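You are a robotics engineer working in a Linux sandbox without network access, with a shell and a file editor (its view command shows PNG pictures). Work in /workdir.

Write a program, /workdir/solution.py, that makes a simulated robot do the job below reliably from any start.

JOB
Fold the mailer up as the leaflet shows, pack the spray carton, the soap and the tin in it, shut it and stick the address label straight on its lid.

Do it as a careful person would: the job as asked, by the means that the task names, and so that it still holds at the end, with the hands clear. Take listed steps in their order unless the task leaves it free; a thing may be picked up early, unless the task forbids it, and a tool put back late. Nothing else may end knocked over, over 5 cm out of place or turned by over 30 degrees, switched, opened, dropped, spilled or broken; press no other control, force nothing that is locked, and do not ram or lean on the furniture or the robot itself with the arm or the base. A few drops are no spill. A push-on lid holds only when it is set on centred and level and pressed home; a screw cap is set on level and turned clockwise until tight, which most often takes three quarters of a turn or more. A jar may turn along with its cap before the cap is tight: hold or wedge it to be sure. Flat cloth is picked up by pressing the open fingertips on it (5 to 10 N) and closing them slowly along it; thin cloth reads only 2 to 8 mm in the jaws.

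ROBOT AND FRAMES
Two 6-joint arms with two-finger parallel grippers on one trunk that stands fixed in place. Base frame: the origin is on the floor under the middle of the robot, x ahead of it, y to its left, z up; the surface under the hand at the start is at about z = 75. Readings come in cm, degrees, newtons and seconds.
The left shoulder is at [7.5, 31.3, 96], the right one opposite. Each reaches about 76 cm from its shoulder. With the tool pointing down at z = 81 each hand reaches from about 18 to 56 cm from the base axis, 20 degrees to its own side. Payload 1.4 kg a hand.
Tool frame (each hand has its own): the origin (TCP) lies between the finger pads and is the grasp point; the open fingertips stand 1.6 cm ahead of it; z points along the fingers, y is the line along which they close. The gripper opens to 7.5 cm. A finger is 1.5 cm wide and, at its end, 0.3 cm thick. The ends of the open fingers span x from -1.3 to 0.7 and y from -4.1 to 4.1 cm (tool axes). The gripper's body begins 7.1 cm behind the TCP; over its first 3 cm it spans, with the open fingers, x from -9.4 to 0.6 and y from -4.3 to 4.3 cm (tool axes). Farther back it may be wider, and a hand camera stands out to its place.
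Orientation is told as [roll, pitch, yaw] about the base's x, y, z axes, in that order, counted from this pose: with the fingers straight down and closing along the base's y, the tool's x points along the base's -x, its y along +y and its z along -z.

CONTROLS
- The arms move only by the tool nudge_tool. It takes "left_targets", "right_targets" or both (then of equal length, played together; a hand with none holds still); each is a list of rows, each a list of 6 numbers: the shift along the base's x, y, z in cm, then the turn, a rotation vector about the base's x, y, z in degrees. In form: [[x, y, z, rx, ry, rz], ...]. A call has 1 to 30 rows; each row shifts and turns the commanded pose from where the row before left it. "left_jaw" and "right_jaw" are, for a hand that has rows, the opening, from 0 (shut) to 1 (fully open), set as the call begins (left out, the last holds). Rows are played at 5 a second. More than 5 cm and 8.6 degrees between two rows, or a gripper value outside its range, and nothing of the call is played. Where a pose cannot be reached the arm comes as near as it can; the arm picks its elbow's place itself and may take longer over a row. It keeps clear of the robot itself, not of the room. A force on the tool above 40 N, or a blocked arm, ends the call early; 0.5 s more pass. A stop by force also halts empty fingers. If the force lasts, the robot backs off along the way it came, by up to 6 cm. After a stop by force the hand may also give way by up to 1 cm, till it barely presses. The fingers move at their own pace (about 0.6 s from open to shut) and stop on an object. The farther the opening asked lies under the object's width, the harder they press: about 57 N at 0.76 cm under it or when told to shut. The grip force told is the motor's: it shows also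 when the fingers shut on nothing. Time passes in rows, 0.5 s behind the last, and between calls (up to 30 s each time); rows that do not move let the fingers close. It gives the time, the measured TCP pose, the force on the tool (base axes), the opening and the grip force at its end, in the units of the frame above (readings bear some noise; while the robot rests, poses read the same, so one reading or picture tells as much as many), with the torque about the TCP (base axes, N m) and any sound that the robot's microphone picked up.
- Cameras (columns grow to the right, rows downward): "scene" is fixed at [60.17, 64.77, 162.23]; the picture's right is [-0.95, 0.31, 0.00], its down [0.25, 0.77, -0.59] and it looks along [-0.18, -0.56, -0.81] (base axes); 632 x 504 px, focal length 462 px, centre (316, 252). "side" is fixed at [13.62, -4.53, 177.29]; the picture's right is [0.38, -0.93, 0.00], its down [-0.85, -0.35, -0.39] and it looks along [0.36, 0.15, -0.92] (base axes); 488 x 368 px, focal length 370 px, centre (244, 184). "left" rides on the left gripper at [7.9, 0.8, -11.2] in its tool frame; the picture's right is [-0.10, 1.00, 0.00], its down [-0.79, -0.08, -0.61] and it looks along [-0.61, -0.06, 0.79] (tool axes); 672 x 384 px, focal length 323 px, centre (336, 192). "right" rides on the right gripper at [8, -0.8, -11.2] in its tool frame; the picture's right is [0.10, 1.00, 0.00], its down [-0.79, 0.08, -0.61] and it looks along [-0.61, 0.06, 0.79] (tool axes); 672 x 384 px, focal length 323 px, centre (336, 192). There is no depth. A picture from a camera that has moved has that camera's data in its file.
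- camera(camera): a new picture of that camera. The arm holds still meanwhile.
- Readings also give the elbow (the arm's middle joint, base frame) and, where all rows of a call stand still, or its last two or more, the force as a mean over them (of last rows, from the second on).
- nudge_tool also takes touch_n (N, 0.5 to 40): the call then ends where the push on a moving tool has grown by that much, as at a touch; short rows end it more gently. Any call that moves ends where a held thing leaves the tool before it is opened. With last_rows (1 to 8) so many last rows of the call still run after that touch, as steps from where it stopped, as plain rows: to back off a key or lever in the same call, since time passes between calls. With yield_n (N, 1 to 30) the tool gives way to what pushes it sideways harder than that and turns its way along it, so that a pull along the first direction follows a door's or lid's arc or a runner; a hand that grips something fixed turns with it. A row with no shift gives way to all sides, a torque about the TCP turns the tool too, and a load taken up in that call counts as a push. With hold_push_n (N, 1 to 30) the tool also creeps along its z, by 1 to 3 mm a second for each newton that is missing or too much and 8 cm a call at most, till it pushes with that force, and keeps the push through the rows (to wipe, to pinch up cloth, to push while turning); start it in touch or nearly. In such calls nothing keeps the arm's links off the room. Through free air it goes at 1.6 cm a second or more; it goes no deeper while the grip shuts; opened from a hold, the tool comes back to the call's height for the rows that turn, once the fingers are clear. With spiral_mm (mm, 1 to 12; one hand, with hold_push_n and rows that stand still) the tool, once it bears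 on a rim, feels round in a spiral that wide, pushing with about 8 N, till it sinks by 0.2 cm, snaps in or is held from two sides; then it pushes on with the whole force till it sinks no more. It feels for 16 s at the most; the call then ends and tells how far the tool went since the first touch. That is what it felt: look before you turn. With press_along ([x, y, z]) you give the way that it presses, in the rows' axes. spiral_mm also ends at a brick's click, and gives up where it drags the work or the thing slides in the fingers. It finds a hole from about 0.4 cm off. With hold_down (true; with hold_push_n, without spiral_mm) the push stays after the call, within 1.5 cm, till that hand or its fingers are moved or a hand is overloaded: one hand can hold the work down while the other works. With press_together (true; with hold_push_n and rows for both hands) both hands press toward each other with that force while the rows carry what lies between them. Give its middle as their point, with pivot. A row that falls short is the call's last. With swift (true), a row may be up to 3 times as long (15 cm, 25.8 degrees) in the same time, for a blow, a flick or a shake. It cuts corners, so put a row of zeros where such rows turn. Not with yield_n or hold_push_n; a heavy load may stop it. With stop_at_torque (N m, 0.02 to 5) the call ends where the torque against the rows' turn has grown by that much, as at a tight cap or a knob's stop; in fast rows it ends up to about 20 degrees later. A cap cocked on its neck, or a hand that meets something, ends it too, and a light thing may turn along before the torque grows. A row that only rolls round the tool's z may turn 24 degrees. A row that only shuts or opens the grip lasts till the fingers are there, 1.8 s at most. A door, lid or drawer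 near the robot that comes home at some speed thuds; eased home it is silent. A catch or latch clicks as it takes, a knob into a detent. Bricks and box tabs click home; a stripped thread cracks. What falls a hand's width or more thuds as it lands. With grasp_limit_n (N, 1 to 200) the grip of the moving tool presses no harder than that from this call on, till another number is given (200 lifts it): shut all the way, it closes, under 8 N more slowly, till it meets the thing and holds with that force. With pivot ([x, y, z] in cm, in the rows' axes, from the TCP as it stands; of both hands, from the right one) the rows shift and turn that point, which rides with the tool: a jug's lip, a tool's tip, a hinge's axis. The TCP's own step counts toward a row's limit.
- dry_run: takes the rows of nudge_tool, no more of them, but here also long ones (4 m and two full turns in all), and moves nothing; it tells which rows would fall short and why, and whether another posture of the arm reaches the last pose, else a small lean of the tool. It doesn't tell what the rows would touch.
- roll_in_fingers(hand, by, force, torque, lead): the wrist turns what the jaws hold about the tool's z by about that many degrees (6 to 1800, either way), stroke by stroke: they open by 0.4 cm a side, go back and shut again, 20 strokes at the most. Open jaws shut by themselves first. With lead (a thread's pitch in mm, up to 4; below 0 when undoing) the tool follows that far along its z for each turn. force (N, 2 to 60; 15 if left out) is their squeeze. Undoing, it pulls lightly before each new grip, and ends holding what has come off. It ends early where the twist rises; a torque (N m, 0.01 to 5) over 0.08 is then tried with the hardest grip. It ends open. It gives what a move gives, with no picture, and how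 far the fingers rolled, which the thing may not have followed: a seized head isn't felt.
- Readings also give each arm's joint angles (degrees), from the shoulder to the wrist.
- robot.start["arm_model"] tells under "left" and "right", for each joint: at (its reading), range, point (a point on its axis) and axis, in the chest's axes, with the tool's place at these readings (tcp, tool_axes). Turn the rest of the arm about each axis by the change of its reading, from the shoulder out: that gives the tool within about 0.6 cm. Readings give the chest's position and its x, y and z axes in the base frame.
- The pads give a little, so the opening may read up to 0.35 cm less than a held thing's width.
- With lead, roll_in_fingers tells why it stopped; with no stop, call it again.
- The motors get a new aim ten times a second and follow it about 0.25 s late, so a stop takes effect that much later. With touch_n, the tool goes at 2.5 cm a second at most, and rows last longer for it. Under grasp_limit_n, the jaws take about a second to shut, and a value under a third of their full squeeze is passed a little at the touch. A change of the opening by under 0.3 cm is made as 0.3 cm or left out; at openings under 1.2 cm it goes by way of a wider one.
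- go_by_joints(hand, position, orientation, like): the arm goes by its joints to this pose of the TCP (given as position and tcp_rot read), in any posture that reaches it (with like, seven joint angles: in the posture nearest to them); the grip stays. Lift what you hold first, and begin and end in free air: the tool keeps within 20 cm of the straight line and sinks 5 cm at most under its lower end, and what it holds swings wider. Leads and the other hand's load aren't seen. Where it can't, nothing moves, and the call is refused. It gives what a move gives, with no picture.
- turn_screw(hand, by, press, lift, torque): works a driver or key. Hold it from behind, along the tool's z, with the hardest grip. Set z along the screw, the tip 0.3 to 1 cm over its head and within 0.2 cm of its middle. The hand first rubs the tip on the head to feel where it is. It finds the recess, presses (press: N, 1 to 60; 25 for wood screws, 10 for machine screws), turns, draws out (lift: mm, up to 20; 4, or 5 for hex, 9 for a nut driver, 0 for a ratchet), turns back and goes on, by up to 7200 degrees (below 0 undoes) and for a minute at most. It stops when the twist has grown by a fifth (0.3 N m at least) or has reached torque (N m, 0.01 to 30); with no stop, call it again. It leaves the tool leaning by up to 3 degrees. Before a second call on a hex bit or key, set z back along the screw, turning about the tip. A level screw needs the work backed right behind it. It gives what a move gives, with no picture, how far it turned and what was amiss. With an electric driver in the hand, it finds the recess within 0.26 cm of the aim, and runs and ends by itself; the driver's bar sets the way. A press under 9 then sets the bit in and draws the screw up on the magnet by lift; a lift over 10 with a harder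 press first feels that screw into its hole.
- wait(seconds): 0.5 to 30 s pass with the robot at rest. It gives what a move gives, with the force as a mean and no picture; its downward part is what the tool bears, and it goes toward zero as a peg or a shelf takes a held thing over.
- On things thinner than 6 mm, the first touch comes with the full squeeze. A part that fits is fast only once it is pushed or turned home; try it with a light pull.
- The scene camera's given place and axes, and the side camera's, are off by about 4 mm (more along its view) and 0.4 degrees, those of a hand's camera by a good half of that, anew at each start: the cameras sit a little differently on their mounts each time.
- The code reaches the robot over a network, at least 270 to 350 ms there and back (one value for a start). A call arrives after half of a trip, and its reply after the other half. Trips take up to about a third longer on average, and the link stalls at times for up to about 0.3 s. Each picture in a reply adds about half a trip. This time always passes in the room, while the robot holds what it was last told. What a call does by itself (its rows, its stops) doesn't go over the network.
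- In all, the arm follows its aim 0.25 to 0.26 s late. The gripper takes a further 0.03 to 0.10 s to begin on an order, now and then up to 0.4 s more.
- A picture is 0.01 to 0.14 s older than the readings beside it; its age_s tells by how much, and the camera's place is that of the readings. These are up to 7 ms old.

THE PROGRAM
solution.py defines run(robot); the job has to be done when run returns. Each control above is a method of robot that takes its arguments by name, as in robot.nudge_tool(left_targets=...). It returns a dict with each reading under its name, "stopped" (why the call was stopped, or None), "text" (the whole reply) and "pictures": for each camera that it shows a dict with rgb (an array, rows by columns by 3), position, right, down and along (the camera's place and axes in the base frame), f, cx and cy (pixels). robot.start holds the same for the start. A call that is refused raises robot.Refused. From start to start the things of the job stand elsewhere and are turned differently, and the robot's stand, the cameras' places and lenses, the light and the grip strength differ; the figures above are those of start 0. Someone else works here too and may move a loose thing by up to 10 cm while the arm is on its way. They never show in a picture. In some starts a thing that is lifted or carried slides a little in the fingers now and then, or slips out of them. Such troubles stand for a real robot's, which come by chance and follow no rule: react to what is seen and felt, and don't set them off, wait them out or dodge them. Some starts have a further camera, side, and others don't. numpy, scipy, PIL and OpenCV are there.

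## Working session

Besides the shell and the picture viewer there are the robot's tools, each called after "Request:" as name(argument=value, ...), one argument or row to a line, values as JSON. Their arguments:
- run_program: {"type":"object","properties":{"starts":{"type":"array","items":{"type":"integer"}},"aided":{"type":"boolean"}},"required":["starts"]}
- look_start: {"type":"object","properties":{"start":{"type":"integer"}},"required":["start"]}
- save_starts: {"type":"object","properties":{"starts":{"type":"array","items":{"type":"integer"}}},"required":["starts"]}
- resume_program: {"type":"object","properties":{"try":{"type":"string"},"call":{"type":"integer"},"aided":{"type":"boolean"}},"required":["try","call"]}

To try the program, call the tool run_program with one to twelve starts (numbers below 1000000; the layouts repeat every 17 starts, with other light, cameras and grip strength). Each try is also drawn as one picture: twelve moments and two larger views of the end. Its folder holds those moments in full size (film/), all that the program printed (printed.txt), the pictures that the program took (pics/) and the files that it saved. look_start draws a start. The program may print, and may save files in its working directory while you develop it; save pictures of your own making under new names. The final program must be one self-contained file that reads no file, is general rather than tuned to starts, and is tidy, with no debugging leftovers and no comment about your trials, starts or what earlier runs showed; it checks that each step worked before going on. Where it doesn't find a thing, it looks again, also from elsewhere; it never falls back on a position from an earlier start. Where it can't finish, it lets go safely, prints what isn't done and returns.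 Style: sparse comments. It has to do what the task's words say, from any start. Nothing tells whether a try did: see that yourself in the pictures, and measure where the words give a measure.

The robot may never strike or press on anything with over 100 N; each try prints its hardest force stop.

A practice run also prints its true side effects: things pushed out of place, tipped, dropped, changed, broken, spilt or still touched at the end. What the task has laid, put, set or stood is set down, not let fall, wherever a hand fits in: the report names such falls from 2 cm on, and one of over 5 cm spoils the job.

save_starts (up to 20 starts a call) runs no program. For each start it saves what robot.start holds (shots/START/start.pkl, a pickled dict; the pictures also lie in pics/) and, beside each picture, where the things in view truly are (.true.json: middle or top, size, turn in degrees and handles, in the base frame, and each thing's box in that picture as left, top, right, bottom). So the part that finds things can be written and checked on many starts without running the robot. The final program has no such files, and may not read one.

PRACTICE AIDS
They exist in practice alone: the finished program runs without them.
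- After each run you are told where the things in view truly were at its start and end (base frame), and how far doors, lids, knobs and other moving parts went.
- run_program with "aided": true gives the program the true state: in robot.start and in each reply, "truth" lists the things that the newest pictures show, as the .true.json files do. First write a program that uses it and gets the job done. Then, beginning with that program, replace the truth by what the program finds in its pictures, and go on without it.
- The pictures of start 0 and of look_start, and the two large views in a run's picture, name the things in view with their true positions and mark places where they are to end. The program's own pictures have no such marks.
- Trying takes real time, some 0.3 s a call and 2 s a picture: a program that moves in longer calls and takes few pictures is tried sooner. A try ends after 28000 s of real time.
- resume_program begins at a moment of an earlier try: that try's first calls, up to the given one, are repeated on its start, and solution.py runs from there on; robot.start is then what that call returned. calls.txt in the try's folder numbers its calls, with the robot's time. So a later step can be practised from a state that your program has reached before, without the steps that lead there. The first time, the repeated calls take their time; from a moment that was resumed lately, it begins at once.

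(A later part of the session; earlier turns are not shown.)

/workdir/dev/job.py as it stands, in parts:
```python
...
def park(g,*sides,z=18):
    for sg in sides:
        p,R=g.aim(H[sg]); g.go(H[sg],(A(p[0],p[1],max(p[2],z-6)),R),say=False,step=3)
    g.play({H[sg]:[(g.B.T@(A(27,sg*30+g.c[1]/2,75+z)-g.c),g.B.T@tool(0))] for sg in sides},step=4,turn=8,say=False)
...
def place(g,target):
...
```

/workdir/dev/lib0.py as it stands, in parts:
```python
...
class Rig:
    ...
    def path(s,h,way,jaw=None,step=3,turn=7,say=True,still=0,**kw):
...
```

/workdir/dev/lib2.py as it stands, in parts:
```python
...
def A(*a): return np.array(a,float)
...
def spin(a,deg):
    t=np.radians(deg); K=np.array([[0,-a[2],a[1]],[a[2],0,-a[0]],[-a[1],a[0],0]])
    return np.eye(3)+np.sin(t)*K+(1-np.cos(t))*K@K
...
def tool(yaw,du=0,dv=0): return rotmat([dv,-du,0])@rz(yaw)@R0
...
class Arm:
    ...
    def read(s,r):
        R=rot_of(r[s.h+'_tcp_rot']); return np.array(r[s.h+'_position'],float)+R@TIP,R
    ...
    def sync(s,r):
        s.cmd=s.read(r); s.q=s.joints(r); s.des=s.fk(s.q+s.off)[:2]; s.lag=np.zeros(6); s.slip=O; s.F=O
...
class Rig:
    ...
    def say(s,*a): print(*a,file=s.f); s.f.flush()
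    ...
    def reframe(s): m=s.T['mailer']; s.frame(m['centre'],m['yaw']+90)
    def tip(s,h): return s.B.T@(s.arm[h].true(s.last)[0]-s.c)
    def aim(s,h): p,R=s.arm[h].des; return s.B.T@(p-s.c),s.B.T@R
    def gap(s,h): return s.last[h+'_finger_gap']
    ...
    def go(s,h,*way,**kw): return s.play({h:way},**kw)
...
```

```bash
cd /workdir; ls; ls dev; cat solution.py; cat dev/lib2.py
```

```text
dev
pics
runs
shots
solution.py
start0
__pycache__
calib.py
dry.py
e1.py
e10.py
e11.py
e12.py
e13.py
e14.py
e15.py
e2.py
e3.py
e4.py
e5.py
e6.py
e7.py
e8.py
e9.py
errmodel.py
job.py
kin.py
lib0.py
lib1.py
lib2.py
mont.py
reach.py
rect.py
import sys; sys.path.insert(0,'/workdir/dev')
from job import *
def run(robot):
    g=Rig(robot); g.reframe()
    stages(g,[(park,1,-1),(place,(36,3)),(back_ear,1),(back_ear,-1),(back_wall,),(front_wall,),(front_ear,1),(front_ear,-1)])
import numpy as np, pickle, cv2, re, copy
from scipy.spatial.transform import Rotation as Rot
np.set_printoptions(precision=2,suppress=True,linewidth=160)
R0=np.diag([-1.,1,-1]); IDX=[0,1,3,4,5,6]; TIP=np.array([.1,0,1.6]); TABLE=75.; KP=np.array([75,80,80,13,10.5,10])
X,Y,Z=np.eye(3); O=np.zeros(3)
class Unreachable(Exception): pass
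def A(*a): return np.array(a,float)
def unit(v): v=np.asarray(v,float); return v/np.linalg.norm(v)
def rot_of(rpy): return Rot.from_euler('xyz',rpy,degrees=True).as_matrix()@R0
def spin(a,deg):
    t=np.radians(deg); K=np.array([[0,-a[2],a[1]],[a[2],0,-a[0]],[-a[1],a[0],0]])
    return np.eye(3)+np.sin(t)*K+(1-np.cos(t))*K@K
def rz(a): return spin(Z,a)
def rotvec(R): return Rot.from_matrix(R).as_rotvec(degrees=True)
def rotmat(v): return Rot.from_rotvec(v,degrees=True).as_matrix()
def tool(yaw,du=0,dv=0): return rotmat([dv,-du,0])@rz(yaw)@R0
def sd(a): return np.sin(np.radians(a))
def cd(a): return np.cos(np.radians(a))
class Arm:
    def __init__(s,st,h,model,chest):
        m=model[h]; s.h=h
        s.at=np.array(m['at'])[IDX]; s.rng=np.array(m['range'])[IDX]
        s.pt=np.array(m['point'])[IDX]+chest; s.ax=np.array(m['axis'])[IDX]; s.ax/=np.linalg.norm(s.ax,axis=1)[:,None]
        s.R=Rot.from_matrix(np.array(m['tool_axes']).T).as_matrix(); s.tip=np.array(m['tcp'])+chest+s.R@TIP
        s.off=np.zeros(6); s.sync(st)
    def read(s,r):
        R=rot_of(r[s.h+'_tcp_rot']); return np.array(r[s.h+'_position'],float)+R@TIP,R
    def joints(s,r): return s.ik(*s.read(r),np.array(r[s.h+'_joint angles'])[IDX],-3)[0]
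    def sync(s,r):
        s.cmd=s.read(r); s.q=s.joints(r); s.des=s.fk(s.q+s.off)[:2]; s.lag=np.zeros(6); s.slip=O; s.F=O
    def fk(s,q):
        R=np.eye(3);t=O;P=[];W=[]
        for i in range(6):
            P.append(R@s.pt[i]+t);W.append(R@s.ax[i])
            Q=spin(s.ax[i],q[i]-s.at[i])
            t=R@(s.pt[i]-Q@s.pt[i])+t;R=R@Q
        return R@s.tip+t,R@s.R,np.array(P),np.array(W)
    def ik(s,p,R,q,margin=2):
        q=np.array(q,float)
        for _ in range(30):
            p0,Ra,P,W=s.fk(q)
            e=np.r_[p-p0,15*np.radians(rotvec(R@Ra.T))]
            if np.linalg.norm(e)<.005:break
            J=np.vstack([np.cross(W,p0-P).T,15*W.T])
            d=np.degrees(np.linalg.solve(J.T@J+.3*np.eye(6),J.T@e))
            q=np.clip(q+d*min(1,20/np.abs(d).max()),s.rng[:,0]+margin,s.rng[:,1]-margin)
        return q,np.linalg.norm(e)
    def plan(s,way,step,turn):
        out=[]; (p0,Ra),F0=s.des,s.F
        for p,R,F in way:
            rv=rotvec(R@Ra.T); n=int(max(np.linalg.norm(p-p0)/step,np.linalg.norm(rv)/turn,np.linalg.norm(F-F0)/3)-1e-6)+1
            out+=[(p0+(p-p0)*k/n,rotmat(rv*k/n)@Ra,F0+(F-F0)*k/n) for k in range(1,n+1)]
            p0,Ra,F0=p,R,F
        return out
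    def row(s,p,R,F):
        q,e=s.ik(p,R,s.q+s.off); q=q-s.off
        if e>.15: raise Unreachable(f'{s.h} {p} z{R[:,2]} q{q}')
        _,_,P,W=s.fk(q); band=A(.36,.45+.016*np.linalg.norm((P[3]-P[1])[:2]),.38,.5,.42,.42)
        s.lag=np.clip(s.lag+10*(q-s.q),-band,band); s.q,s.des,s.F=q,(p,R),F
        p,R=s.fk(q+s.lag+np.degrees(np.cross(W,(p-P)/100)@F/KP))[:2]; p=p+s.slip
        c,C=s.cmd[0]-s.cmd[1]@TIP,s.cmd[1]
        d=np.r_[p-R@TIP-c,rotvec(R@C.T)]; d/=max(1,np.linalg.norm(d[:3])/4.9,np.linalg.norm(d[3:])/8.5)
        C=rotmat(d[3:])@C; s.cmd=(c+d[:3]+C@TIP,C)
        return [float(x) for x in d]
    def true(s,r): return s.fk(s.joints(r)+s.off)[:2]
def short(n): return ''.join(w[0] for w in n.split()[1:-1])+n.split()[-1][:2]
class Rig:
    def __init__(s,robot):
        s.robot=robot; s.last=robot.start; s.log=[]; s.f=open('o.txt','w'); s.T={}; s.shown={}
        model=robot.start.get('arm_model') or pickle.load(open('/workdir/shots/0/start.pkl','rb'))['arm_model']
        s.arm={h:Arm(robot.start,h,model,A(0,0,96)) for h in('left','right')}; s.c=O; s.B=np.eye(3); s.n=0; s.take(robot.start)
    def take(s,r):
        for t in r.get('truth') or []: s.T[short(t['name']) if 'now' in t else t['name']]=t
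    def angs(s):
        new={k:round(t['now']) for k,t in s.T.items() if 'now' in t}
        if 'mailer' in s.T: m=s.T['mailer']; new['@']=(*m['centre'],round(m['yaw']+90),m['tilt'])
        out=' '.join(f'{k}={v}' for k,v in sorted(new.items()) if v!=s.shown.get(k,0)); s.shown=new
        return out
    def say(s,*a): print(*a,file=s.f); s.f.flush()
    def frame(s,c,ang): s.c=A(c[0],c[1],TABLE); s.B=rz(ang)
    def reframe(s): m=s.T['mailer']; s.frame(m['centre'],m['yaw']+90)
    def tip(s,h): return s.B.T@(s.arm[h].true(s.last)[0]-s.c)
    def aim(s,h): p,R=s.arm[h].des; return s.B.T@(p-s.c),s.B.T@R
    def gap(s,h): return s.last[h+'_finger_gap']
    def play(s,ways,jaw=None,step=2.5,turn=6,still=0,say=True,free=False,**kw):
        plans={}
        for h,way in ways.items():
            W=[];R=s.aim(h)[1]
            for w in way:
                F=O
                if np.ndim(w[0]): w,R,F=w[0],(R if w[1] is None else w[1]),(w[2] if len(w)>2 else O)
                W.append((s.c+s.B@np.array(w,float),s.B@R,s.B@np.array(F,float)))
            plans[h]=s.arm[h].plan(W,step,turn)
        n=max(map(len,plans.values()))+still; arms={h:copy.copy(s.arm[h]) for h in plans}
        rows={h:[arms[h].row(*P[min(j,len(P)-1)]) for j in range(n)] for h,P in plans.items()}
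        s.arm.update(arms); s.ok=True
        for i in range(0,n,30):
            k={h+'_targets':rows[h][i:i+30] for h in plans}
            if jaw is not None: k.update({h+'_jaw':(jaw[h] if isinstance(jaw,dict) else jaw)/7.5 for h in plans if not isinstance(jaw,dict) or h in jaw})
            r=s.last=s.robot.nudge_tool(**k,**kw); s.n+=1; s.take(r)
            extra=[l[:150] for l in r['text'].split('\n') if not re.match(r't:|left_|right_|chest|truth|stops so far|.*joints allow',l)]
            if extra: s.say('   !!',s.n,extra)
            if r['stopped'] or 'out of reach' in r['text']:
                for h in plans: s.arm[h].sync(r)
                s.ok=False; break
        for h in plans:
            a=s.arm[h]; e=s.aim(h)[0]-s.tip(h)
            if say: s.say(f"#{s.n}",h[0],np.round(s.aim(h)[0],1),'e',np.round(-e,1),'F',np.round(s.B.T@r[h+'_wrist_force']).astype(int),'g',r[h+'_finger_gap'],'|',s.angs())
            if free and np.linalg.norm(e)<1.5: a.slip=a.slip+.5*(s.B@e)
        return r
    def go(s,h,*way,**kw): return s.play({h:way},**kw)
    def by(s,h,d,**kw): return s.go(h,s.aim(h)[0]+d,**kw)
    def look(s,c):
        r=s.robot.camera(camera=c); p=r['pictures'][c]; s.n+=1; s.take(r)
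        s.log.append(dict(cam=c,pic=p,truth=r.get('truth'),r={k:v for k,v in s.last.items() if k!='pictures'}))
        s.say(f'   pic {c}',s.angs())
        return p
    def save(s): pickle.dump(s.log,open('log.pkl','wb'))
class Fake:
    class Refused(Exception): pass
    def __init__(s,n):
        import json,glob
        s.start=pickle.load(open(f'/workdir/shots/{n}/start.pkl','rb'))
        s.start['truth']=[t for f in glob.glob(f'/workdir/shots/{n}/pics/*.true.json') for t in json.load(open(f))['things']]
        import os
        if os.environ.get('AT'):
            for t in s.start['truth']:
                if t['name']=='mailer': t['centre']=[*map(float,os.environ['AT'].split(',')),75.1]; t['yaw']=-90
        s.r=dict(s.start); s.arm={h:Arm(s.start,h,s.start['arm_model'],A(0,0,96)) for h in('left','right')}; s.r['text']='t:'; s.r['stopped']=None
    def nudge_tool(s,**k):
        r=s.r=dict(s.r)
        for h,a in s.arm.items():
            p,R=np.array(r[h+'_position']),rot_of(r[h+'_tcp_rot']); q=np.array(r[h+'_joint angles'])[IDX]
            for d in k.get(h+'_targets',[]): p=p+d[:3]; R=rotmat(d[3:])@R; q=a.ik(p+R@TIP,R,q,0)[0]
            r[h+'_position']=p; r[h+'_tcp_rot']=Rot.from_matrix(R@R0).as_euler('xyz',degrees=True); r[h+'_joint angles']=np.insert(q,2,0)
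            if h+'_jaw' in k: r[h+'_finger_gap']=7.5*k[h+'_jaw']
        return r
    def camera(s,camera): return dict(s.r,pictures={camera:None})
    def wait(s,seconds): return s.r
```

```bash
cd /workdir; cat dev/job.py; cat dev/dry.py; cat dev/mont.py
```

```text
import sys; sys.path.insert(0,'/workdir/dev')
from lib2 import *
H={1:'left',-1:'right'}; S={1:'l',-1:'r'}
def now(g,k,d=0): return g.T[k]['now'] if k in g.T else d
def park(g,*sides,z=18):
    for sg in sides:
        p,R=g.aim(H[sg]); g.go(H[sg],(A(p[0],p[1],max(p[2],z-6)),R),say=False,step=3)
    g.play({H[sg]:[(g.B.T@(A(27,sg*30+g.c[1]/2,75+z)-g.c),g.B.T@tool(0))] for sg in sides},step=4,turn=8,say=False)
def press(g,h,p,R,F=18,jaw=0,z=10):
    p=A(*p); g.go(h,(p+z*Z,R),jaw=jaw,step=4,turn=8,say=False,free=True)
    g.go(h,p+1.3*Z,say=False,free=True); g.go(h,p,(p,None,-F*Z),step=.7)
def leave(g,h,d=7):
    p,R=g.aim(h); g.go(h,p,p-R[:,2]*d,say=False)
def place(g,target):
    g.reframe(); c0=g.c.copy(); a0=np.degrees(np.arctan2(g.B[1,0],g.B[0,0])); P={sg:A(0,14*sg,.3) for sg in H}
    R=g.B.T@tool(0,10)
    g.play({H[s]:[(P[s]+8*Z,R)] for s in H},jaw=0,step=4,say=False,free=True)
    g.play({H[s]:[P[s]+1.3*Z] for s in H},say=False,free=True)
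    g.play({H[s]:[P[s],(P[s],None,-8*Z)] for s in H},step=.7,say=False)
    d=g.B.T@(A(*target,75)-c0); n=6
    def at(s,t):
        Q=rz(-a0*t); way=Q@P[s]+d*t; v=rz(-a0*(t+.01))@P[s]+d*(t+.01)-way
        return way,Q@R,-8*Z+3*v/(np.linalg.norm(v)+1e-3)
    g.play({H[s]:[at(s,k/n) for k in range(1,n+1)] for s in H},step=1,turn=3,still=1)
    g.play({H[s]:[at(s,1)[0],at(s,1)[0]+8*Z] for s in H}); g.reframe()
def crease(g,h,hinge,d,L,R0,top,inset=.6,F=8,D=18):
    hinge=A(*hinge,0); d=A(*d,0); ax=np.cross(d,Z)
    gap=min(7.5,L+inset+.6); inner=hinge+d*(L+.35-gap if gap==7.5 else -inset)+.3*Z
    def pose(a,gp,f=0,up=0): return (inner+spin(ax,a)@d*gp/2+up*Z,spin(ax,a)@R0,-f*Z)
    a0=-3.5
    g.go(h,pose(a0,gap,up=9),jaw=gap,free=True,say=False,grasp_limit_n=F,step=4,turn=8)
    g.go(h,pose(a0,gap,up=1.3),free=True,say=False); g.look(h)
    g.go(h,pose(a0,gap),pose(a0,gap,D),step=.5,say=False)
    g.go(h,pose(a0,gap,D),jaw=0,still=3); gp=max(g.gap(h),L)
    g.go(h,*[pose(a,gp,D*.8) for a in np.arange(top,0,-6)[::-1]],turn=7)
    g.go(h,pose(top,gp+1,2),jaw=min(7.5,gp+1),still=1,grasp_limit_n=200,say=False)
    p=g.aim(h)[0]-g.aim(h)[1][:,2]*2
    g.go(h,p,(p+5*Z,R0))
def back_ear(g,sg):
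    h,o=H[sg],H[-sg]; k=S[sg]+'bea'
    for _ in range(3):
        crease(g,h,(8.5,9.48*sg),(0,sg),5.1,tool(0,30),48); g.reframe()
        if now(g,k)>15: break
    P=lambda a,r=3.5:A(8.5,sg*(9.48+r*cd(a)+.35*sd(a)),.15+r*sd(a)-.35*cd(a))
    R=lambda a:tool(0,15,-sg*np.interp(a,[30,120],[45,25]))
    g.go(h,(A(8.5,17*sg,8),R(0)),jaw=0,say=False,free=True,turn=8)
    press(g,o,(8.5,-sg*.5,.3),tool(0,20,sg*32),15)
    g.go(h,(8.5,16*sg,1.0),(8.5,14*sg,.9),say=False)
    g.go(h,*[(P(a),R(a)) for a in np.linspace(20,180,14)],(P(180),None,-10*Z),step=1.5,still=2)
    g.go(h,*[(P(a,r),R(a)) for a,r in((180,3.5),(150,3.5),(120,3.8),(90,4.5),(70,7))],step=1.5)
    leave(g,o,9); park(g,-sg); park(g,sg)
def raise_back(g,a0,a1):
    h='right'; e=now(g,'rbea',97)
    def pose(a,F=O,back=0):
        R=tool(0,np.interp(a,[0,90],[8,40]))
        return (A(5.64,-9.48+3.3*-cd(e),.15)+spin(Y,-a)@A(4.2,0,3.6)+R[:,2]*(1-back),R,F)
    g.go(h,pose(a0,back=8),jaw=4,step=4,free=True,say=False); g.go(h,pose(a0),free=True,say=False,step=1.5); g.look(h)
    g.go(h,pose(a0),jaw=0,grasp_limit_n=18,still=3)
    for b in np.arange(a1,a0,-30)[::-1]:
        g.go(h,*[pose(a,-2*Z) for a in np.linspace(max(a0,b-30),b,5)[1:]],step=1)
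    return pose
def back_wall(g):
    g.reframe(); press(g,'left',(3.2,4,.3),tool(0,20,-25),18)
    pose=raise_back(g,0,88)
    g.go('right',*[pose(a) for a in(75,60,50)],step=1.5)
    g.go('right',pose(50),jaw=4,grasp_limit_n=200,still=1,say=False); leave(g,'right'); leave(g,'left'); park(g,1,-1); g.say(g.angs())
def front_wall(g):
    h='left'; V=5.5
    for _ in range(3):
        g.reframe(); crease(g,h,(-5.64,V),(-1,0),6.86,tool(-90,0,-25),44)
        if now(g,'fwa')>12: break
    g.reframe(); R=tool(-90,8,-25)
    g.go(h,(A(-13.5,V,7),R),jaw=0,say=False,free=True)
    press(g,'right',(3.2,-2,.3),tool(0,5,28),20)
    g.go(h,(-13.5,V,.8),say=False,free=True)
    g.go(h,((-12.4,V,.8),R,3*X),((-11.7,V,2.1),R,4*X),((-10.4,V,3.2),R,4*X),step=.7)
    g.go(h,((-8.4,V,4.2),R,4*X),((-6,V,4.7),R,4*X),step=1)
    P=lambda a,r=4.8:A(-5.64-r*cd(a)-.35*sd(a),V,.15+r*sd(a)-.35*cd(a))
    N=lambda a:A(sd(a),0,cd(a))
    g.go(h,*[(P(a),R,5*N(a)) for a in(105,120,135,150)],step=1)
    g.go(h,*[(P(a),R,6*N(a)) for a in(160,170)],step=1,still=1)
    g.go(h,*[P(a,r) for a,r in((150,4.8),(120,5),(95,5.5),(75,6),(70,9))],step=1.5)
    leave(g,'right',10); park(g,-1); park(g,1); g.say(g.angs())
def front_ear(g,sg):
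    h,o=H[sg],H[-sg]; g.reframe()
    Ro=tool(sg*90,0,sg*28); p=A(-5.8,-sg*4.5,4.3)
    g.go(o,(p-Ro[:,2]*8,Ro),jaw=5,step=4,turn=8,say=False,free=True); g.go(o,p,say=False,free=True)
    g.go(o,p,jaw=0,still=2,say=False); g.go(o,(p,None,-12*Z))
    R=tool(-sg*90,0,-sg*28); P=lambda u,v,z=4:A(u-3.9,sg*v,z)
    g.go(h,(P(-7.3,12.3,11),R),jaw=7.5,step=4,turn=8,say=False,free=True); g.go(h,P(-7.3,12.3),free=True); g.look(h)
    g.go(h,P(-3.5,12.3),P(-2.3,10.5),step=1)
    g.go(h,P(-2.4,7.2),step=1)
    g.go(h,P(-1.6,6.5),jaw=0,still=5,step=.3)
    g.go(h,P(-1.6,6.5),jaw=7.5,still=1); leave(g,h,8); g.look(h)
    g.go(o,p,jaw=4,still=1,say=False); leave(g,o,8); park(g,1,-1); g.say(g.angs())
def stages(g,L):
    for f,*a in L:
        g.say('==',f.__name__,a,'after call',g.n)
        f(g,*a)
    g.look('scene'); g.save()
import sys,os,importlib.util; sys.path.insert(0,'/workdir/dev')
from lib2 import *
os.makedirs('/tmp/dry',exist_ok=True); os.chdir('/tmp/dry')
sp=importlib.util.spec_from_file_location('sol','/workdir/solution.py'); m=importlib.util.module_from_spec(sp); sp.loader.exec_module(m)
for n in sys.argv[1:]:
    try: m.run(Fake(int(n))); print(n,'dry ok')
    except Unreachable as e:
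        import traceback; print(n,'UNREACHABLE',e,[f.lineno for f in traceback.extract_tb(e.__traceback__) if 'lib' not in f.filename][1:])
import sys,glob,os,numpy as np,cv2
# usage: mont.py run cols scale [ids...] ; pictures of a run in one sheet
run=sorted(glob.glob(f'/workdir/runs/{sys.argv[1]}*'))[-1] if sys.argv[1]!='last' else sorted(glob.glob('/workdir/runs/*'),key=os.path.getmtime)[-1]
cols=int(sys.argv[2]); sc=float(sys.argv[3])
fs=sorted(f for f in glob.glob(run+'/pics/*.png') if not os.path.basename(f).startswith('000'))
sel=sys.argv[4:]
for a in list(sel):
    if a in('scene','side','left','right'): fs=[f for f in fs if a in os.path.basename(f)]; sel.remove(a)
    elif ':' in a: i,j=a.split(':'); fs=fs[int(i or 0):int(j) if j else None]; sel.remove(a)
if sel: fs=[f for f in fs if str(int(os.path.basename(f).split('_')[0])) in sel]
W,H=int(672*sc),int((504 if any('scene' in f for f in fs) else 384)*sc)
ims=[]
for f in fs:
    im=cv2.imread(f); n=os.path.basename(f)[:-4]
    im=(255*(im/255.)**0.8).astype(np.uint8)
    im=cv2.resize(im,None,fx=sc,fy=sc,interpolation=cv2.INTER_AREA if sc<1 else cv2.INTER_CUBIC)
    c=np.zeros((H,W,3),np.uint8); im=im[:H,:W]; c[:im.shape[0],:im.shape[1]]=im
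    cv2.putText(c,n,(4,16),0,.55,(0,0,255),2); ims.append(c)
while len(ims)%cols: ims.append(ims[0]*0)
cv2.imwrite('/tmp/m.png',np.vstack([np.hstack(ims[i:i+cols]) for i in range(0,len(ims),cols)]))
print(run,len(fs))
```

Request:
run_program(
  starts=[3],
  aided=true,
)

```text
start 3: the program ran to its end; ended at 373 s after 165 calls; force stops 1, the hardest at 40 N; side effects: none; picture: runs/023_start3/film.png
truly, at the start (base frame, cm): mailer middle [40.2, 9.3, 75.1], turned -89.0 degrees; spray carton middle [42.0, 47.9, 75.9], turned -149.0 degrees; mailer inside top [40.6, 9.3, 75.3], turned -89.0 degrees; soap middle [31.4, -19.2, 75.8], turned 57.0 degrees; tin middle [29.3, 31.5, 75.8], turned 24.0 degrees; address label middle [54.8, -23.6, 82.5], turned -67.0 degrees; mailer left front ear middle [30.9, 21.1, 75.1], turned to -0.0 degrees (shut 90.0, open 0.0); mailer right front ear middle [31.5, -2.9, 75.1], turned to -0.0 degrees (shut 90.0, open 0.0); mailer left outer wall middle [39.9, 22.6, 75.1], turned to -0.0 degrees (shut 90.0, open 0.0); mailer left wall top middle [39.8, 26.3, 75.1], turned to 0.0 degrees (shut 90.0, open 0.0); mailer left inner wall middle [39.7, 30.1, 75.1], turned to 0.0 degrees (shut 90.0, open 0.0); mailer front wall middle [31.1, 9.1, 75.1], turned to 0.0 degrees (shut 90.0, open 0.0); mailer right wall top middle [40.6, -7.8, 75.1], turned to 0.0 degrees (shut 90.0, open 0.0); mailer right outer wall middle [40.5, -4.0, 75.1], turned to -0.0 degrees (shut 90.0, open 0.0); mailer right inner wall middle [40.6, -11.5, 75.1], turned to 0.0 degrees (shut 90.0, open 0.0); mailer left back ear middle [48.9, 21.5, 75.1], turned to 0.0 degrees (shut 90.0, open 0.0)
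truly, at the end (base frame, cm): mailer middle [37.8, 3.0, 75.2], turned -92.0 degrees; spray carton middle [42.0, 47.9, 75.9], turned -149.0 degrees; mailer inside top [38.2, 2.9, 75.3], turned -92.0 degrees; soap middle [28.5, -22.2, 75.8], turned 34.0 degrees; tin middle [29.3, 31.5, 75.8], turned 24.0 degrees; address label middle [54.8, -23.6, 82.5], turned -67.0 degrees; mailer left inner wall middle [38.5, 23.8, 75.2], turned to -0.0 degrees (shut 90.0, open 0.0); mailer left front ear middle [29.5, 15.2, 76.4], turned to 0.1 degrees (shut 90.0, open 0.0); mailer left wall top middle [38.4, 20.0, 75.2], turned to 0.0 degrees (shut 90.0, open 0.0); mailer left outer wall middle [38.3, 16.2, 75.2], turned to 0.0 degrees (shut 90.0, open 0.0); mailer right inner wall middle [37.1, -17.8, 75.2], turned to 0.1 degrees (shut 90.0, open 0.0); mailer right wall top middle [37.3, -14.1, 75.2], turned to 0.2 degrees (shut 90.0, open 0.0); mailer right front ear middle [28.7, -8.8, 76.4], turned to 0.0 degrees (shut 90.0, open 0.0); mailer right outer wall middle [37.4, -10.3, 75.2], turned to 0.0 degrees (shut 90.0, open 0.0); mailer left back ear middle [47.2, 14.7, 75.2], turned to 0.3 degrees (shut 90.0, open 0.0); mailer front wall middle [29.0, 3.2, 76.4], turned to 21.7 degrees (shut 90.0, open 0.0)
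truly, parts that move: mailer left front ear turns from 90 (shut) to 0 (open) degrees: -0 at the start, -0 to 0.1 on the way, 0.1 at the end; mailer right front ear turns from 90 (shut) to 0 (open) degrees: -0 at the start, -0 to -0 on the way, 0 at the end; mailer left outer wall turns from 90 (shut) to 0 (open) degrees: -0 at the start, -0 to 0.3 on the way, 0 at the end; mailer left wall top turns from 90 (shut) to 0 (open) degrees: 0 at the start, 0 to 0.2 on the way, 0 at the end; mailer left inner wall turns from 90 (shut) to 0 (open) degrees: 0 at the start, 0 to 0 on the way, -0 at the end; mailer front wall turns from 90 (shut) to 0 (open) degrees: 0 at the start, 0 to 50.9 on the way, 21.7 at the end; mailer right wall top turns from 90 (shut) to 0 (open) degrees: 0 at the start, 0 to 0.3 on the way, 0.2 at the end; mailer right outer wall turns from 90 (shut) to 0 (open) degrees: -0 at the start, -0 to 0.2 on the way, 0 at the end
```

```bash
cd /workdir; head -c 9000 $(ls -dt runs/*|head -1)/o.txt
```

```text
== park [1, -1] after call 0
== place [(36, 3)] after call 3
#7 l [-4.1  7.8  0.3] e [-0.  -0.2 -0.1] F [4 2 3] g 0.0 | @=(37.3, 4.6, 75.2, 1, 0)
#7 r [ -4.6 -20.2   0.3] e [0.4 0.2 0.1] F [4 5 5] g 0.0 | 
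#8 l [-4.1  7.8  8.3] e [ 0.2 -0.   0.2] F [ 0  1 -2] g 0.0 | 
#8 r [ -4.6 -20.2   8.3] e [0.2 0.1 0.4] F [ 0  0 -2] g 0.0 | 
== back_ear [1] after call 8
   pic left 
#13 l [ 8.5 12.   0.1] e [-0.5  1.1 -0.4] F [-3  1 21] g 4.0 | @=(37.3, 4.8, 75.2, 1, 0)
#14 l [ 8.5 10.6  2.2] e [-0.2  0.2 -1.2] F [-1  4  9] g 0.06 | 
#16 l [7.5 9.6 8.7] e [ 0.3 -0.1  0.3] F [ 0  0 -1] g 6.09 | @=(37.3, 4.5, 75.2, 1, 0)
   pic left 
#21 l [ 8.5 12.   0.1] e [-0.5  1.4 -0.5] F [-4  3 24] g 3.39 | @=(37.4, 4.7, 75.2, 1, 0)
#22 l [ 8.5 10.6  2.2] e [-0.2  0.6 -1.3] F [ 0  6 12] g 0.0 | @=(37.3, 4.7, 75.2, 1, 0)
   !! 24 ['left hand out of reach, approached as far as the arm can: row 1 (row 1: the arm would meet the other arm; short by 0.4 cm and 0.0 degrees)']
#24 l [7.4 9.7 3.8] e [-0. -0. -0.] F [ 1  0 -4] g 6.06 | @=(37.4, 4.2, 75.1, 1, 0)
   pic left 
#29 l [ 8.5 12.   0.1] e [-0.5  1.6 -0.5] F [-3  2 21] g 2.58 | @=(37.4, 4.2, 75.2, 1, 0)
#30 l [ 8.5 10.6  2.2] e [-0.5  0.4 -1.3] F [ 0  4 12] g 0.0 | @=(37.4, 4.3, 75.2, 1, 0)
   !! 32 ['left hand out of reach, approached as far as the arm can: row 1 (row 1: the arm would meet the other arm; short by 0.4 cm and 0.0 degrees)']
#32 l [7.6 9.7 3.8] e [-0. -0. -0.] F [-2  2 -2] g 6.06 | @=(37.5, 3.7, 75.2, 1, 0)
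#36 r [ 8.5 -0.5  0.3] e [-0.1 -0.   0.2] F [-1 -1 19] g 0.0 | @=(37.6, 3.8, 75.2, 1, 0)
#38 l [8.5 6.  0.5] e [-0.6  0.1 -0.8] F [-1  0  8] g 0.0 | 
#39 l [ 8.5 12.2  6.6] e [-0.  -0.2  0.5] F [-2 -1 -1] g 0.0 | 
== back_ear [-1] after call 44
   pic right 
#49 r [  8.5 -12.    0.1] e [-0.4 -0.   0.3] F [-3 -1 25] g 5.54 | @=(37.6, 3.5, 75.2, 1, 0)
#50 r [  8.5 -10.7   2.4] e [-0.5  1.3 -1.7] F [ 3  8 12] g 0.61 | @=(37.6, 3.2, 75.2, 1, 0)
#52 r [ 7.5 -9.8  8.9] e [ 0.4 -0.1  0.4] F [3 3 1] g 6.55 | @=(37.6, 3.1, 75.2, 1, 0)
   pic right 
#57 r [  8.5 -12.    0.1] e [-0.4 -0.4  0.3] F [-3 -1 25] g 5.39 | @=(37.7, 2.9, 75.2, 1, 0)
#58 r [  8.5 -10.7   2.3] e [-0.7  0.9 -1.1] F [-1 -4 13] g 2.0 | @=(37.7, 2.8, 75.2, 1, 0)
#60 r [ 7.5 -9.7  8.8] e [0.1 0.2 0.4] F [ 4  4 -1] g 6.41 | @=(37.7, 2.8, 75.1, 1, 0)
   pic right 
#65 r [  8.5 -12.    0.1] e [-0.6 -0.2  0.3] F [-4 -2 26] g 5.65 | @=(37.7, 2.5, 75.2, 1, 0)
#66 r [  8.5 -10.8   2.4] e [-0.7  1.  -1.3] F [ 0 -2 11] g 1.97 | 
#68 r [ 7.5 -9.8  8.9] e [0.1 0.2 0.3] F [ 4  4 -1] g 6.64 | @=(37.7, 2.4, 75.2, 1, 0)
#72 l [8.5 0.5 0.3] e [-0.7  0.1 -0.8] F [-2  2 16] g 0.0 | 
#74 r [ 8.5 -6.   0.5] e [-0.3 -0.1 -0. ] F [-1 -1 13] g 0.0 | 
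#75 r [  8.5 -12.2   6.6] e [-0.   0.2  0.1] F [-1  1 -1] g 0.0 | 
== back_wall [] after call 80
#83 l [3.2 4.  0.3] e [-0.8  0.2 -0.8] F [-2  2 18] g 0.0 | @=(37.7, 2.4, 75.1, 1, 0)
   pic right 
#87 r [ 10.  -12.8   2.8] e [-0.   0.  -0.2] F [-3 -2  2] g 2.2 | 
#88 r [  8.  -12.8   4.3] e [-0.1  0.1 -0.3] F [ 6  2 -2] g 0.0 | 
#89 r [  5.3 -12.8   4.7] e [-0.4 -0.1 -0.1] F [ 5  2 -2] g 0.0 | 
#90 r [  2.8 -12.8   3.7] e [-0.6 -0.2 -0.2] F [ 3  2 -1] g 0.0 | 
#91 r [  6.  -12.8   4.8] e [-0.1 -0.1  0.2] F [-4 -1  1] g 0.0 | 

== front_wall [] after call 97
   pic left 
#102 l [-9.1  5.5  0.1] e [-0.2  0.3 -0.2] F [ 0  2 20] g 6.41 | @=(37.5, 2.4, 75.2, 1, 0)
#103 l [-7.8  5.5  2.7] e [ 0.8  0.1 -0.7] F [-4  1 10] g 3.71 | @=(37.4, 2.4, 75.2, 1, 0)
#105 l [-6.9  6.3  9.3] e [ 0.3 -0.4  0.3] F [ 5 -3  0] g 7.45 | @=(37.5, 2.5, 75.2, 1, 0)
   pic left 
#110 l [-9.1  5.5  0.1] e [-0.2  0.3 -0.2] F [-2  3 24] g 6.61 | @=(37.2, 2.5, 75.2, 2, 0)
#111 l [-7.8  5.5  2.7] e [-0.2  0.1  0.6] F [-6  0 17] g 6.0 | @=(37.2, 2.5, 75.1, 2, 0) fwa=48
#113 l [-6.9  6.3  9.3] e [ 0.2 -0.2  0.2] F [ 4 -3  0] g 7.51 | @=(37.3, 2.6, 75.2, 2, 0) fwa=19
#117 r [ 3.2 -2.   0.3] e [-0.4 -0.2 -0.3] F [ 0  1 22] g 0.0 | @=(37.3, 2.6, 75.1, 2, 0)
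#119 l [-10.4   5.5   3.2] e [-0.   0.1  0. ] F [-5  1 -3] g 0.0 | fwa=40
#120 l [-6.   5.5  4.7] e [-3.2  0.4 -0.5] F [-12   1   6] g 0.0 | @=(37.6, 2.7, 75.1, 0, 0) fwa=51
   !! 121 ['stopped in row 7 (right hand): the force on the tool passed its limit at 40 N (the readings are from after the stop); the commanded pose is now the me']
#121 l [-10.    6.2   4. ] e [-0. -0. -0.] F [ 1  0 -1] g 0.0 | @=(38.7, 2.7, 75.1, -4, 0) fwa=25
#122 l [-1.   5.5  1.3] e [ 0.1  1.2 -1.2] F [-2  0  2] g 0.0 | 
#123 l [-9.   5.5  8.5] e [ 0.7 -0.2 -0. ] F [ 1  1 -3] g 0.0 | 

== front_ear [1] after call 128
#132 r [-5.8 -4.5  4.3] e [1.6 2.8 4.6] F [1 1 1] g 0.0 | 
#134 l [-11.2  12.3   4. ] e [ 0.5 -0.1  0.1] F [-1 -1  2] g 7.45 | 
   pic left 
#136 l [-6.2 10.5  4. ] e [ 0.1 -0.1 -0.2] F [-4  2  0] g 7.45 | 
#137 l [-6.3  7.2  4. ] e [-0.1  0.1 -0.2] F [-2  2  0] g 7.45 | 
#138 l [-5.5  6.5  4. ] e [-0.   0.1 -0.2] F [-2  1  0] g 0.0 | 
#139 l [-5.5  6.5  4. ] e [-0.   0.1 -0.2] F [-2  1  1] g 7.48 | 
   pic left 

== front_ear [-1] after call 146
#150 l [-5.8  4.5  4.3] e [-2.2  2.1 -2.5] F [-1  1  2] g 0.0 | 
#152 r [-11.2 -12.3   4. ] e [3.6 5.5 7.3] F [ 0 -1  2] g 7.51 | 
   pic right 
#154 r [ -6.2 -10.5   4. ] e [3.5 5.3 7.3] F [-5 -3 -1] g 7.51 | 
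#155 r [-6.3 -7.2  4. ] e [3.6 5.5 7.2] F [-1 -2 -1] g 7.51 | 
#156 r [-5.5 -6.5  4. ] e [3.6 5.3 7.2] F [-4 -3  0] g 0.0 | 
#157 r [-5.5 -6.5  4. ] e [3.5 5.3 7.2] F [0 0 0] g 7.51 | 
   pic right 
@=(37.8, 3.0, 75.2, -2, 0) fwa=22
   pic scene 
```

View /workdir/runs/023_start3/film.png

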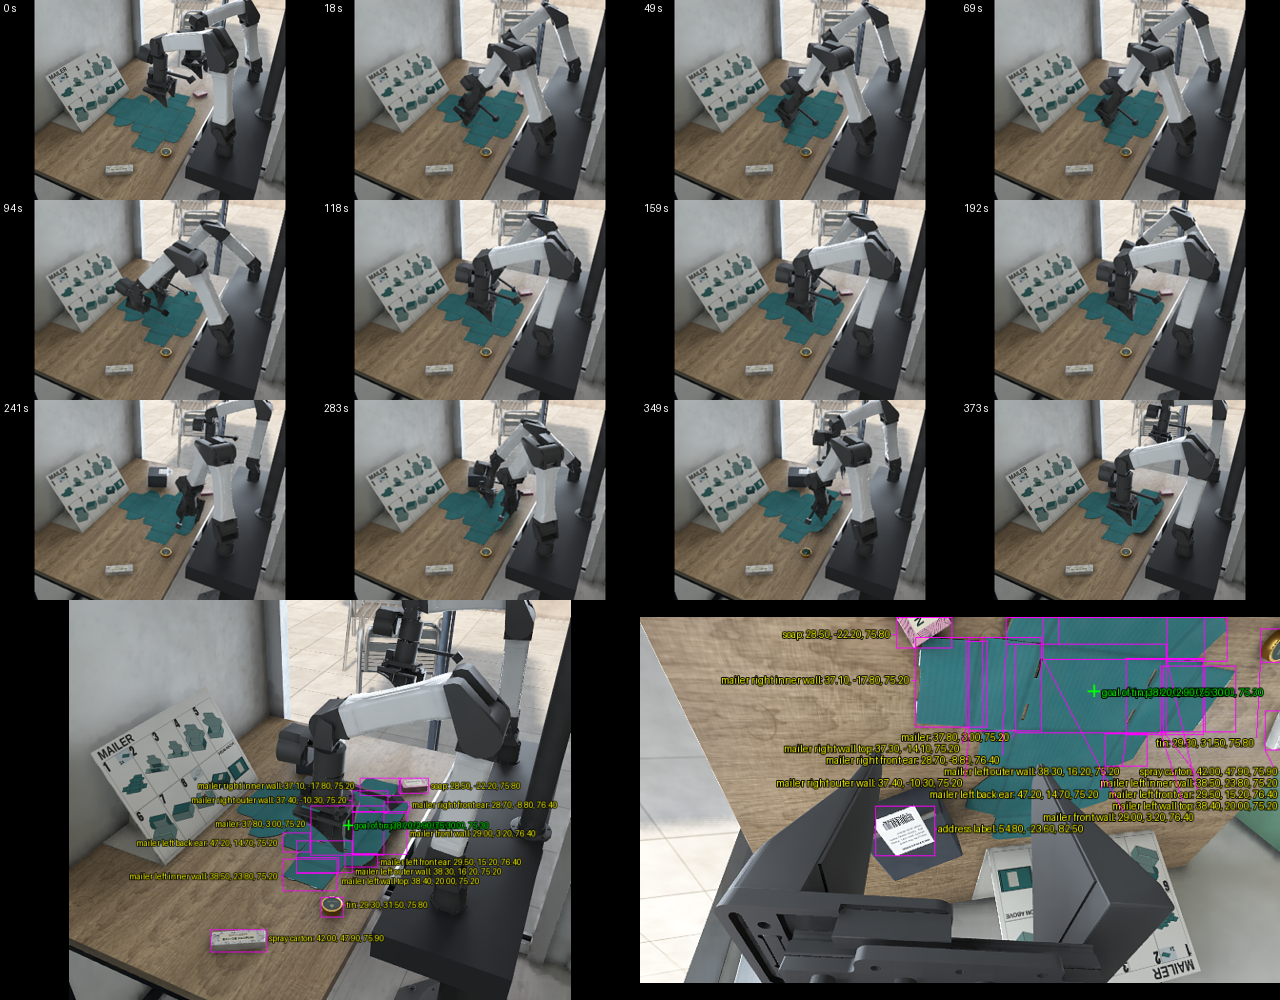

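```bash
cd /workdir; python3 - <<'E'
import re
s=open('dev/lib2.py').read()
s=s.replace("""                for h in plans: s.arm[h].sync(r)
""","""                for h in s.arm:
                    if h in plans or f'({h} hand)' in r['text']: s.arm[h].sync(r)
""")
open('dev/lib2.py','w').write(s)
E
cat > solution.py <<'E'
import sys; sys.path.insert(0,'/workdir/dev')
from job import *
PAN={'lbe':('left',(9,9.48),(0,1),5.12),'rbe':('right',(9,-9.48),(0,-1),5.12),'fw':('left',(-5.64,5.5),(-1,0),6.86),'li':('left',(0,17.41),(0,1),6.6),'ri':('right',(0,-17.41),(0,-1),6.6)}
def trial(g,name,lean,a0,F,D,rate,first):
    h,hinge,d,L=PAN[name]; g.reframe()
    R0=tool(-90,0,-lean) if name=='fw' else tool(0,lean)
    hinge=A(*hinge,0); d=A(*d,0); ax=np.cross(d,Z); gap=min(7.5,L+1.6); edge=hinge+d*L
    def outer(a,o,f=O,up=0): return (edge+d*o-spin(ax,a)@d*gap/2+up*Z,spin(ax,a)@R0,f)
    if first: g.go(h,outer(a0,1,up=9),jaw=gap,free=True,say=False,step=4,turn=8)
    g.go(h,outer(a0,1,up=1.3),jaw=gap,free=True,say=False,grasp_limit_n=F)
    g.go(h,outer(a0,1,-3*Z),outer(a0,-.2,-3*Z-3*d),outer(-3,-.2,-D*Z),step=.4,say=False); g.reframe()
    inner=edge-d*gap+.3*Z
    def pose(a,f=0,up=0): return (inner+spin(ax,a)@d*gap/2+up*Z,spin(ax,a)@R0,-f*Z)
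    p=g.aim(h)[0]; e=g.tip(h)-p
    g.go(h,pose(-3,D),jaw=0,still=3,say=False); g0=g.gap(h)
    g.go(h,pose(12,D),turn=rate,say=False); g1=g.gap(h); f=g.B.T@g.last[h+'_wrist_force']
    g.say('T',name,lean,a0,F,D,rate,round(gap,2),g0,g1,int(g1>g0-.6 and g0>L-.3),np.round(e,1),np.round(f))
    g.go(h,pose(3,3),pose(3,0,1.5),jaw=gap,grasp_limit_n=200,say=False)
def run(robot):
    g=Rig(robot); g.reframe(); park(g,1,-1); place(g,(36,2)); rng=np.random.default_rng(int(abs(g.c[0]*1000+g.c[1]*77)))
    for name in PAN:
        park(g,1,-1); g.reframe()
        if np.linalg.norm(g.c[:2]-(36,2))>3: place(g,(36,2)); park(g,1,-1)
        for i in range(9):
            try: trial(g,name,[0,10,20][i%3],rng.choice([-5,-9]),[5.,8.,13.][i//3],rng.choice([14,22]),rng.choice([2,6]),i==0)
            except Unreachable as e: g.say('unreach',name,i,str(e)[:100]); park(g,1,-1)
E
AT=36,2 python3 dev/dry.py 3; grep unreach /tmp/dry/o.txt | head
```

```text
3 dry ok
```

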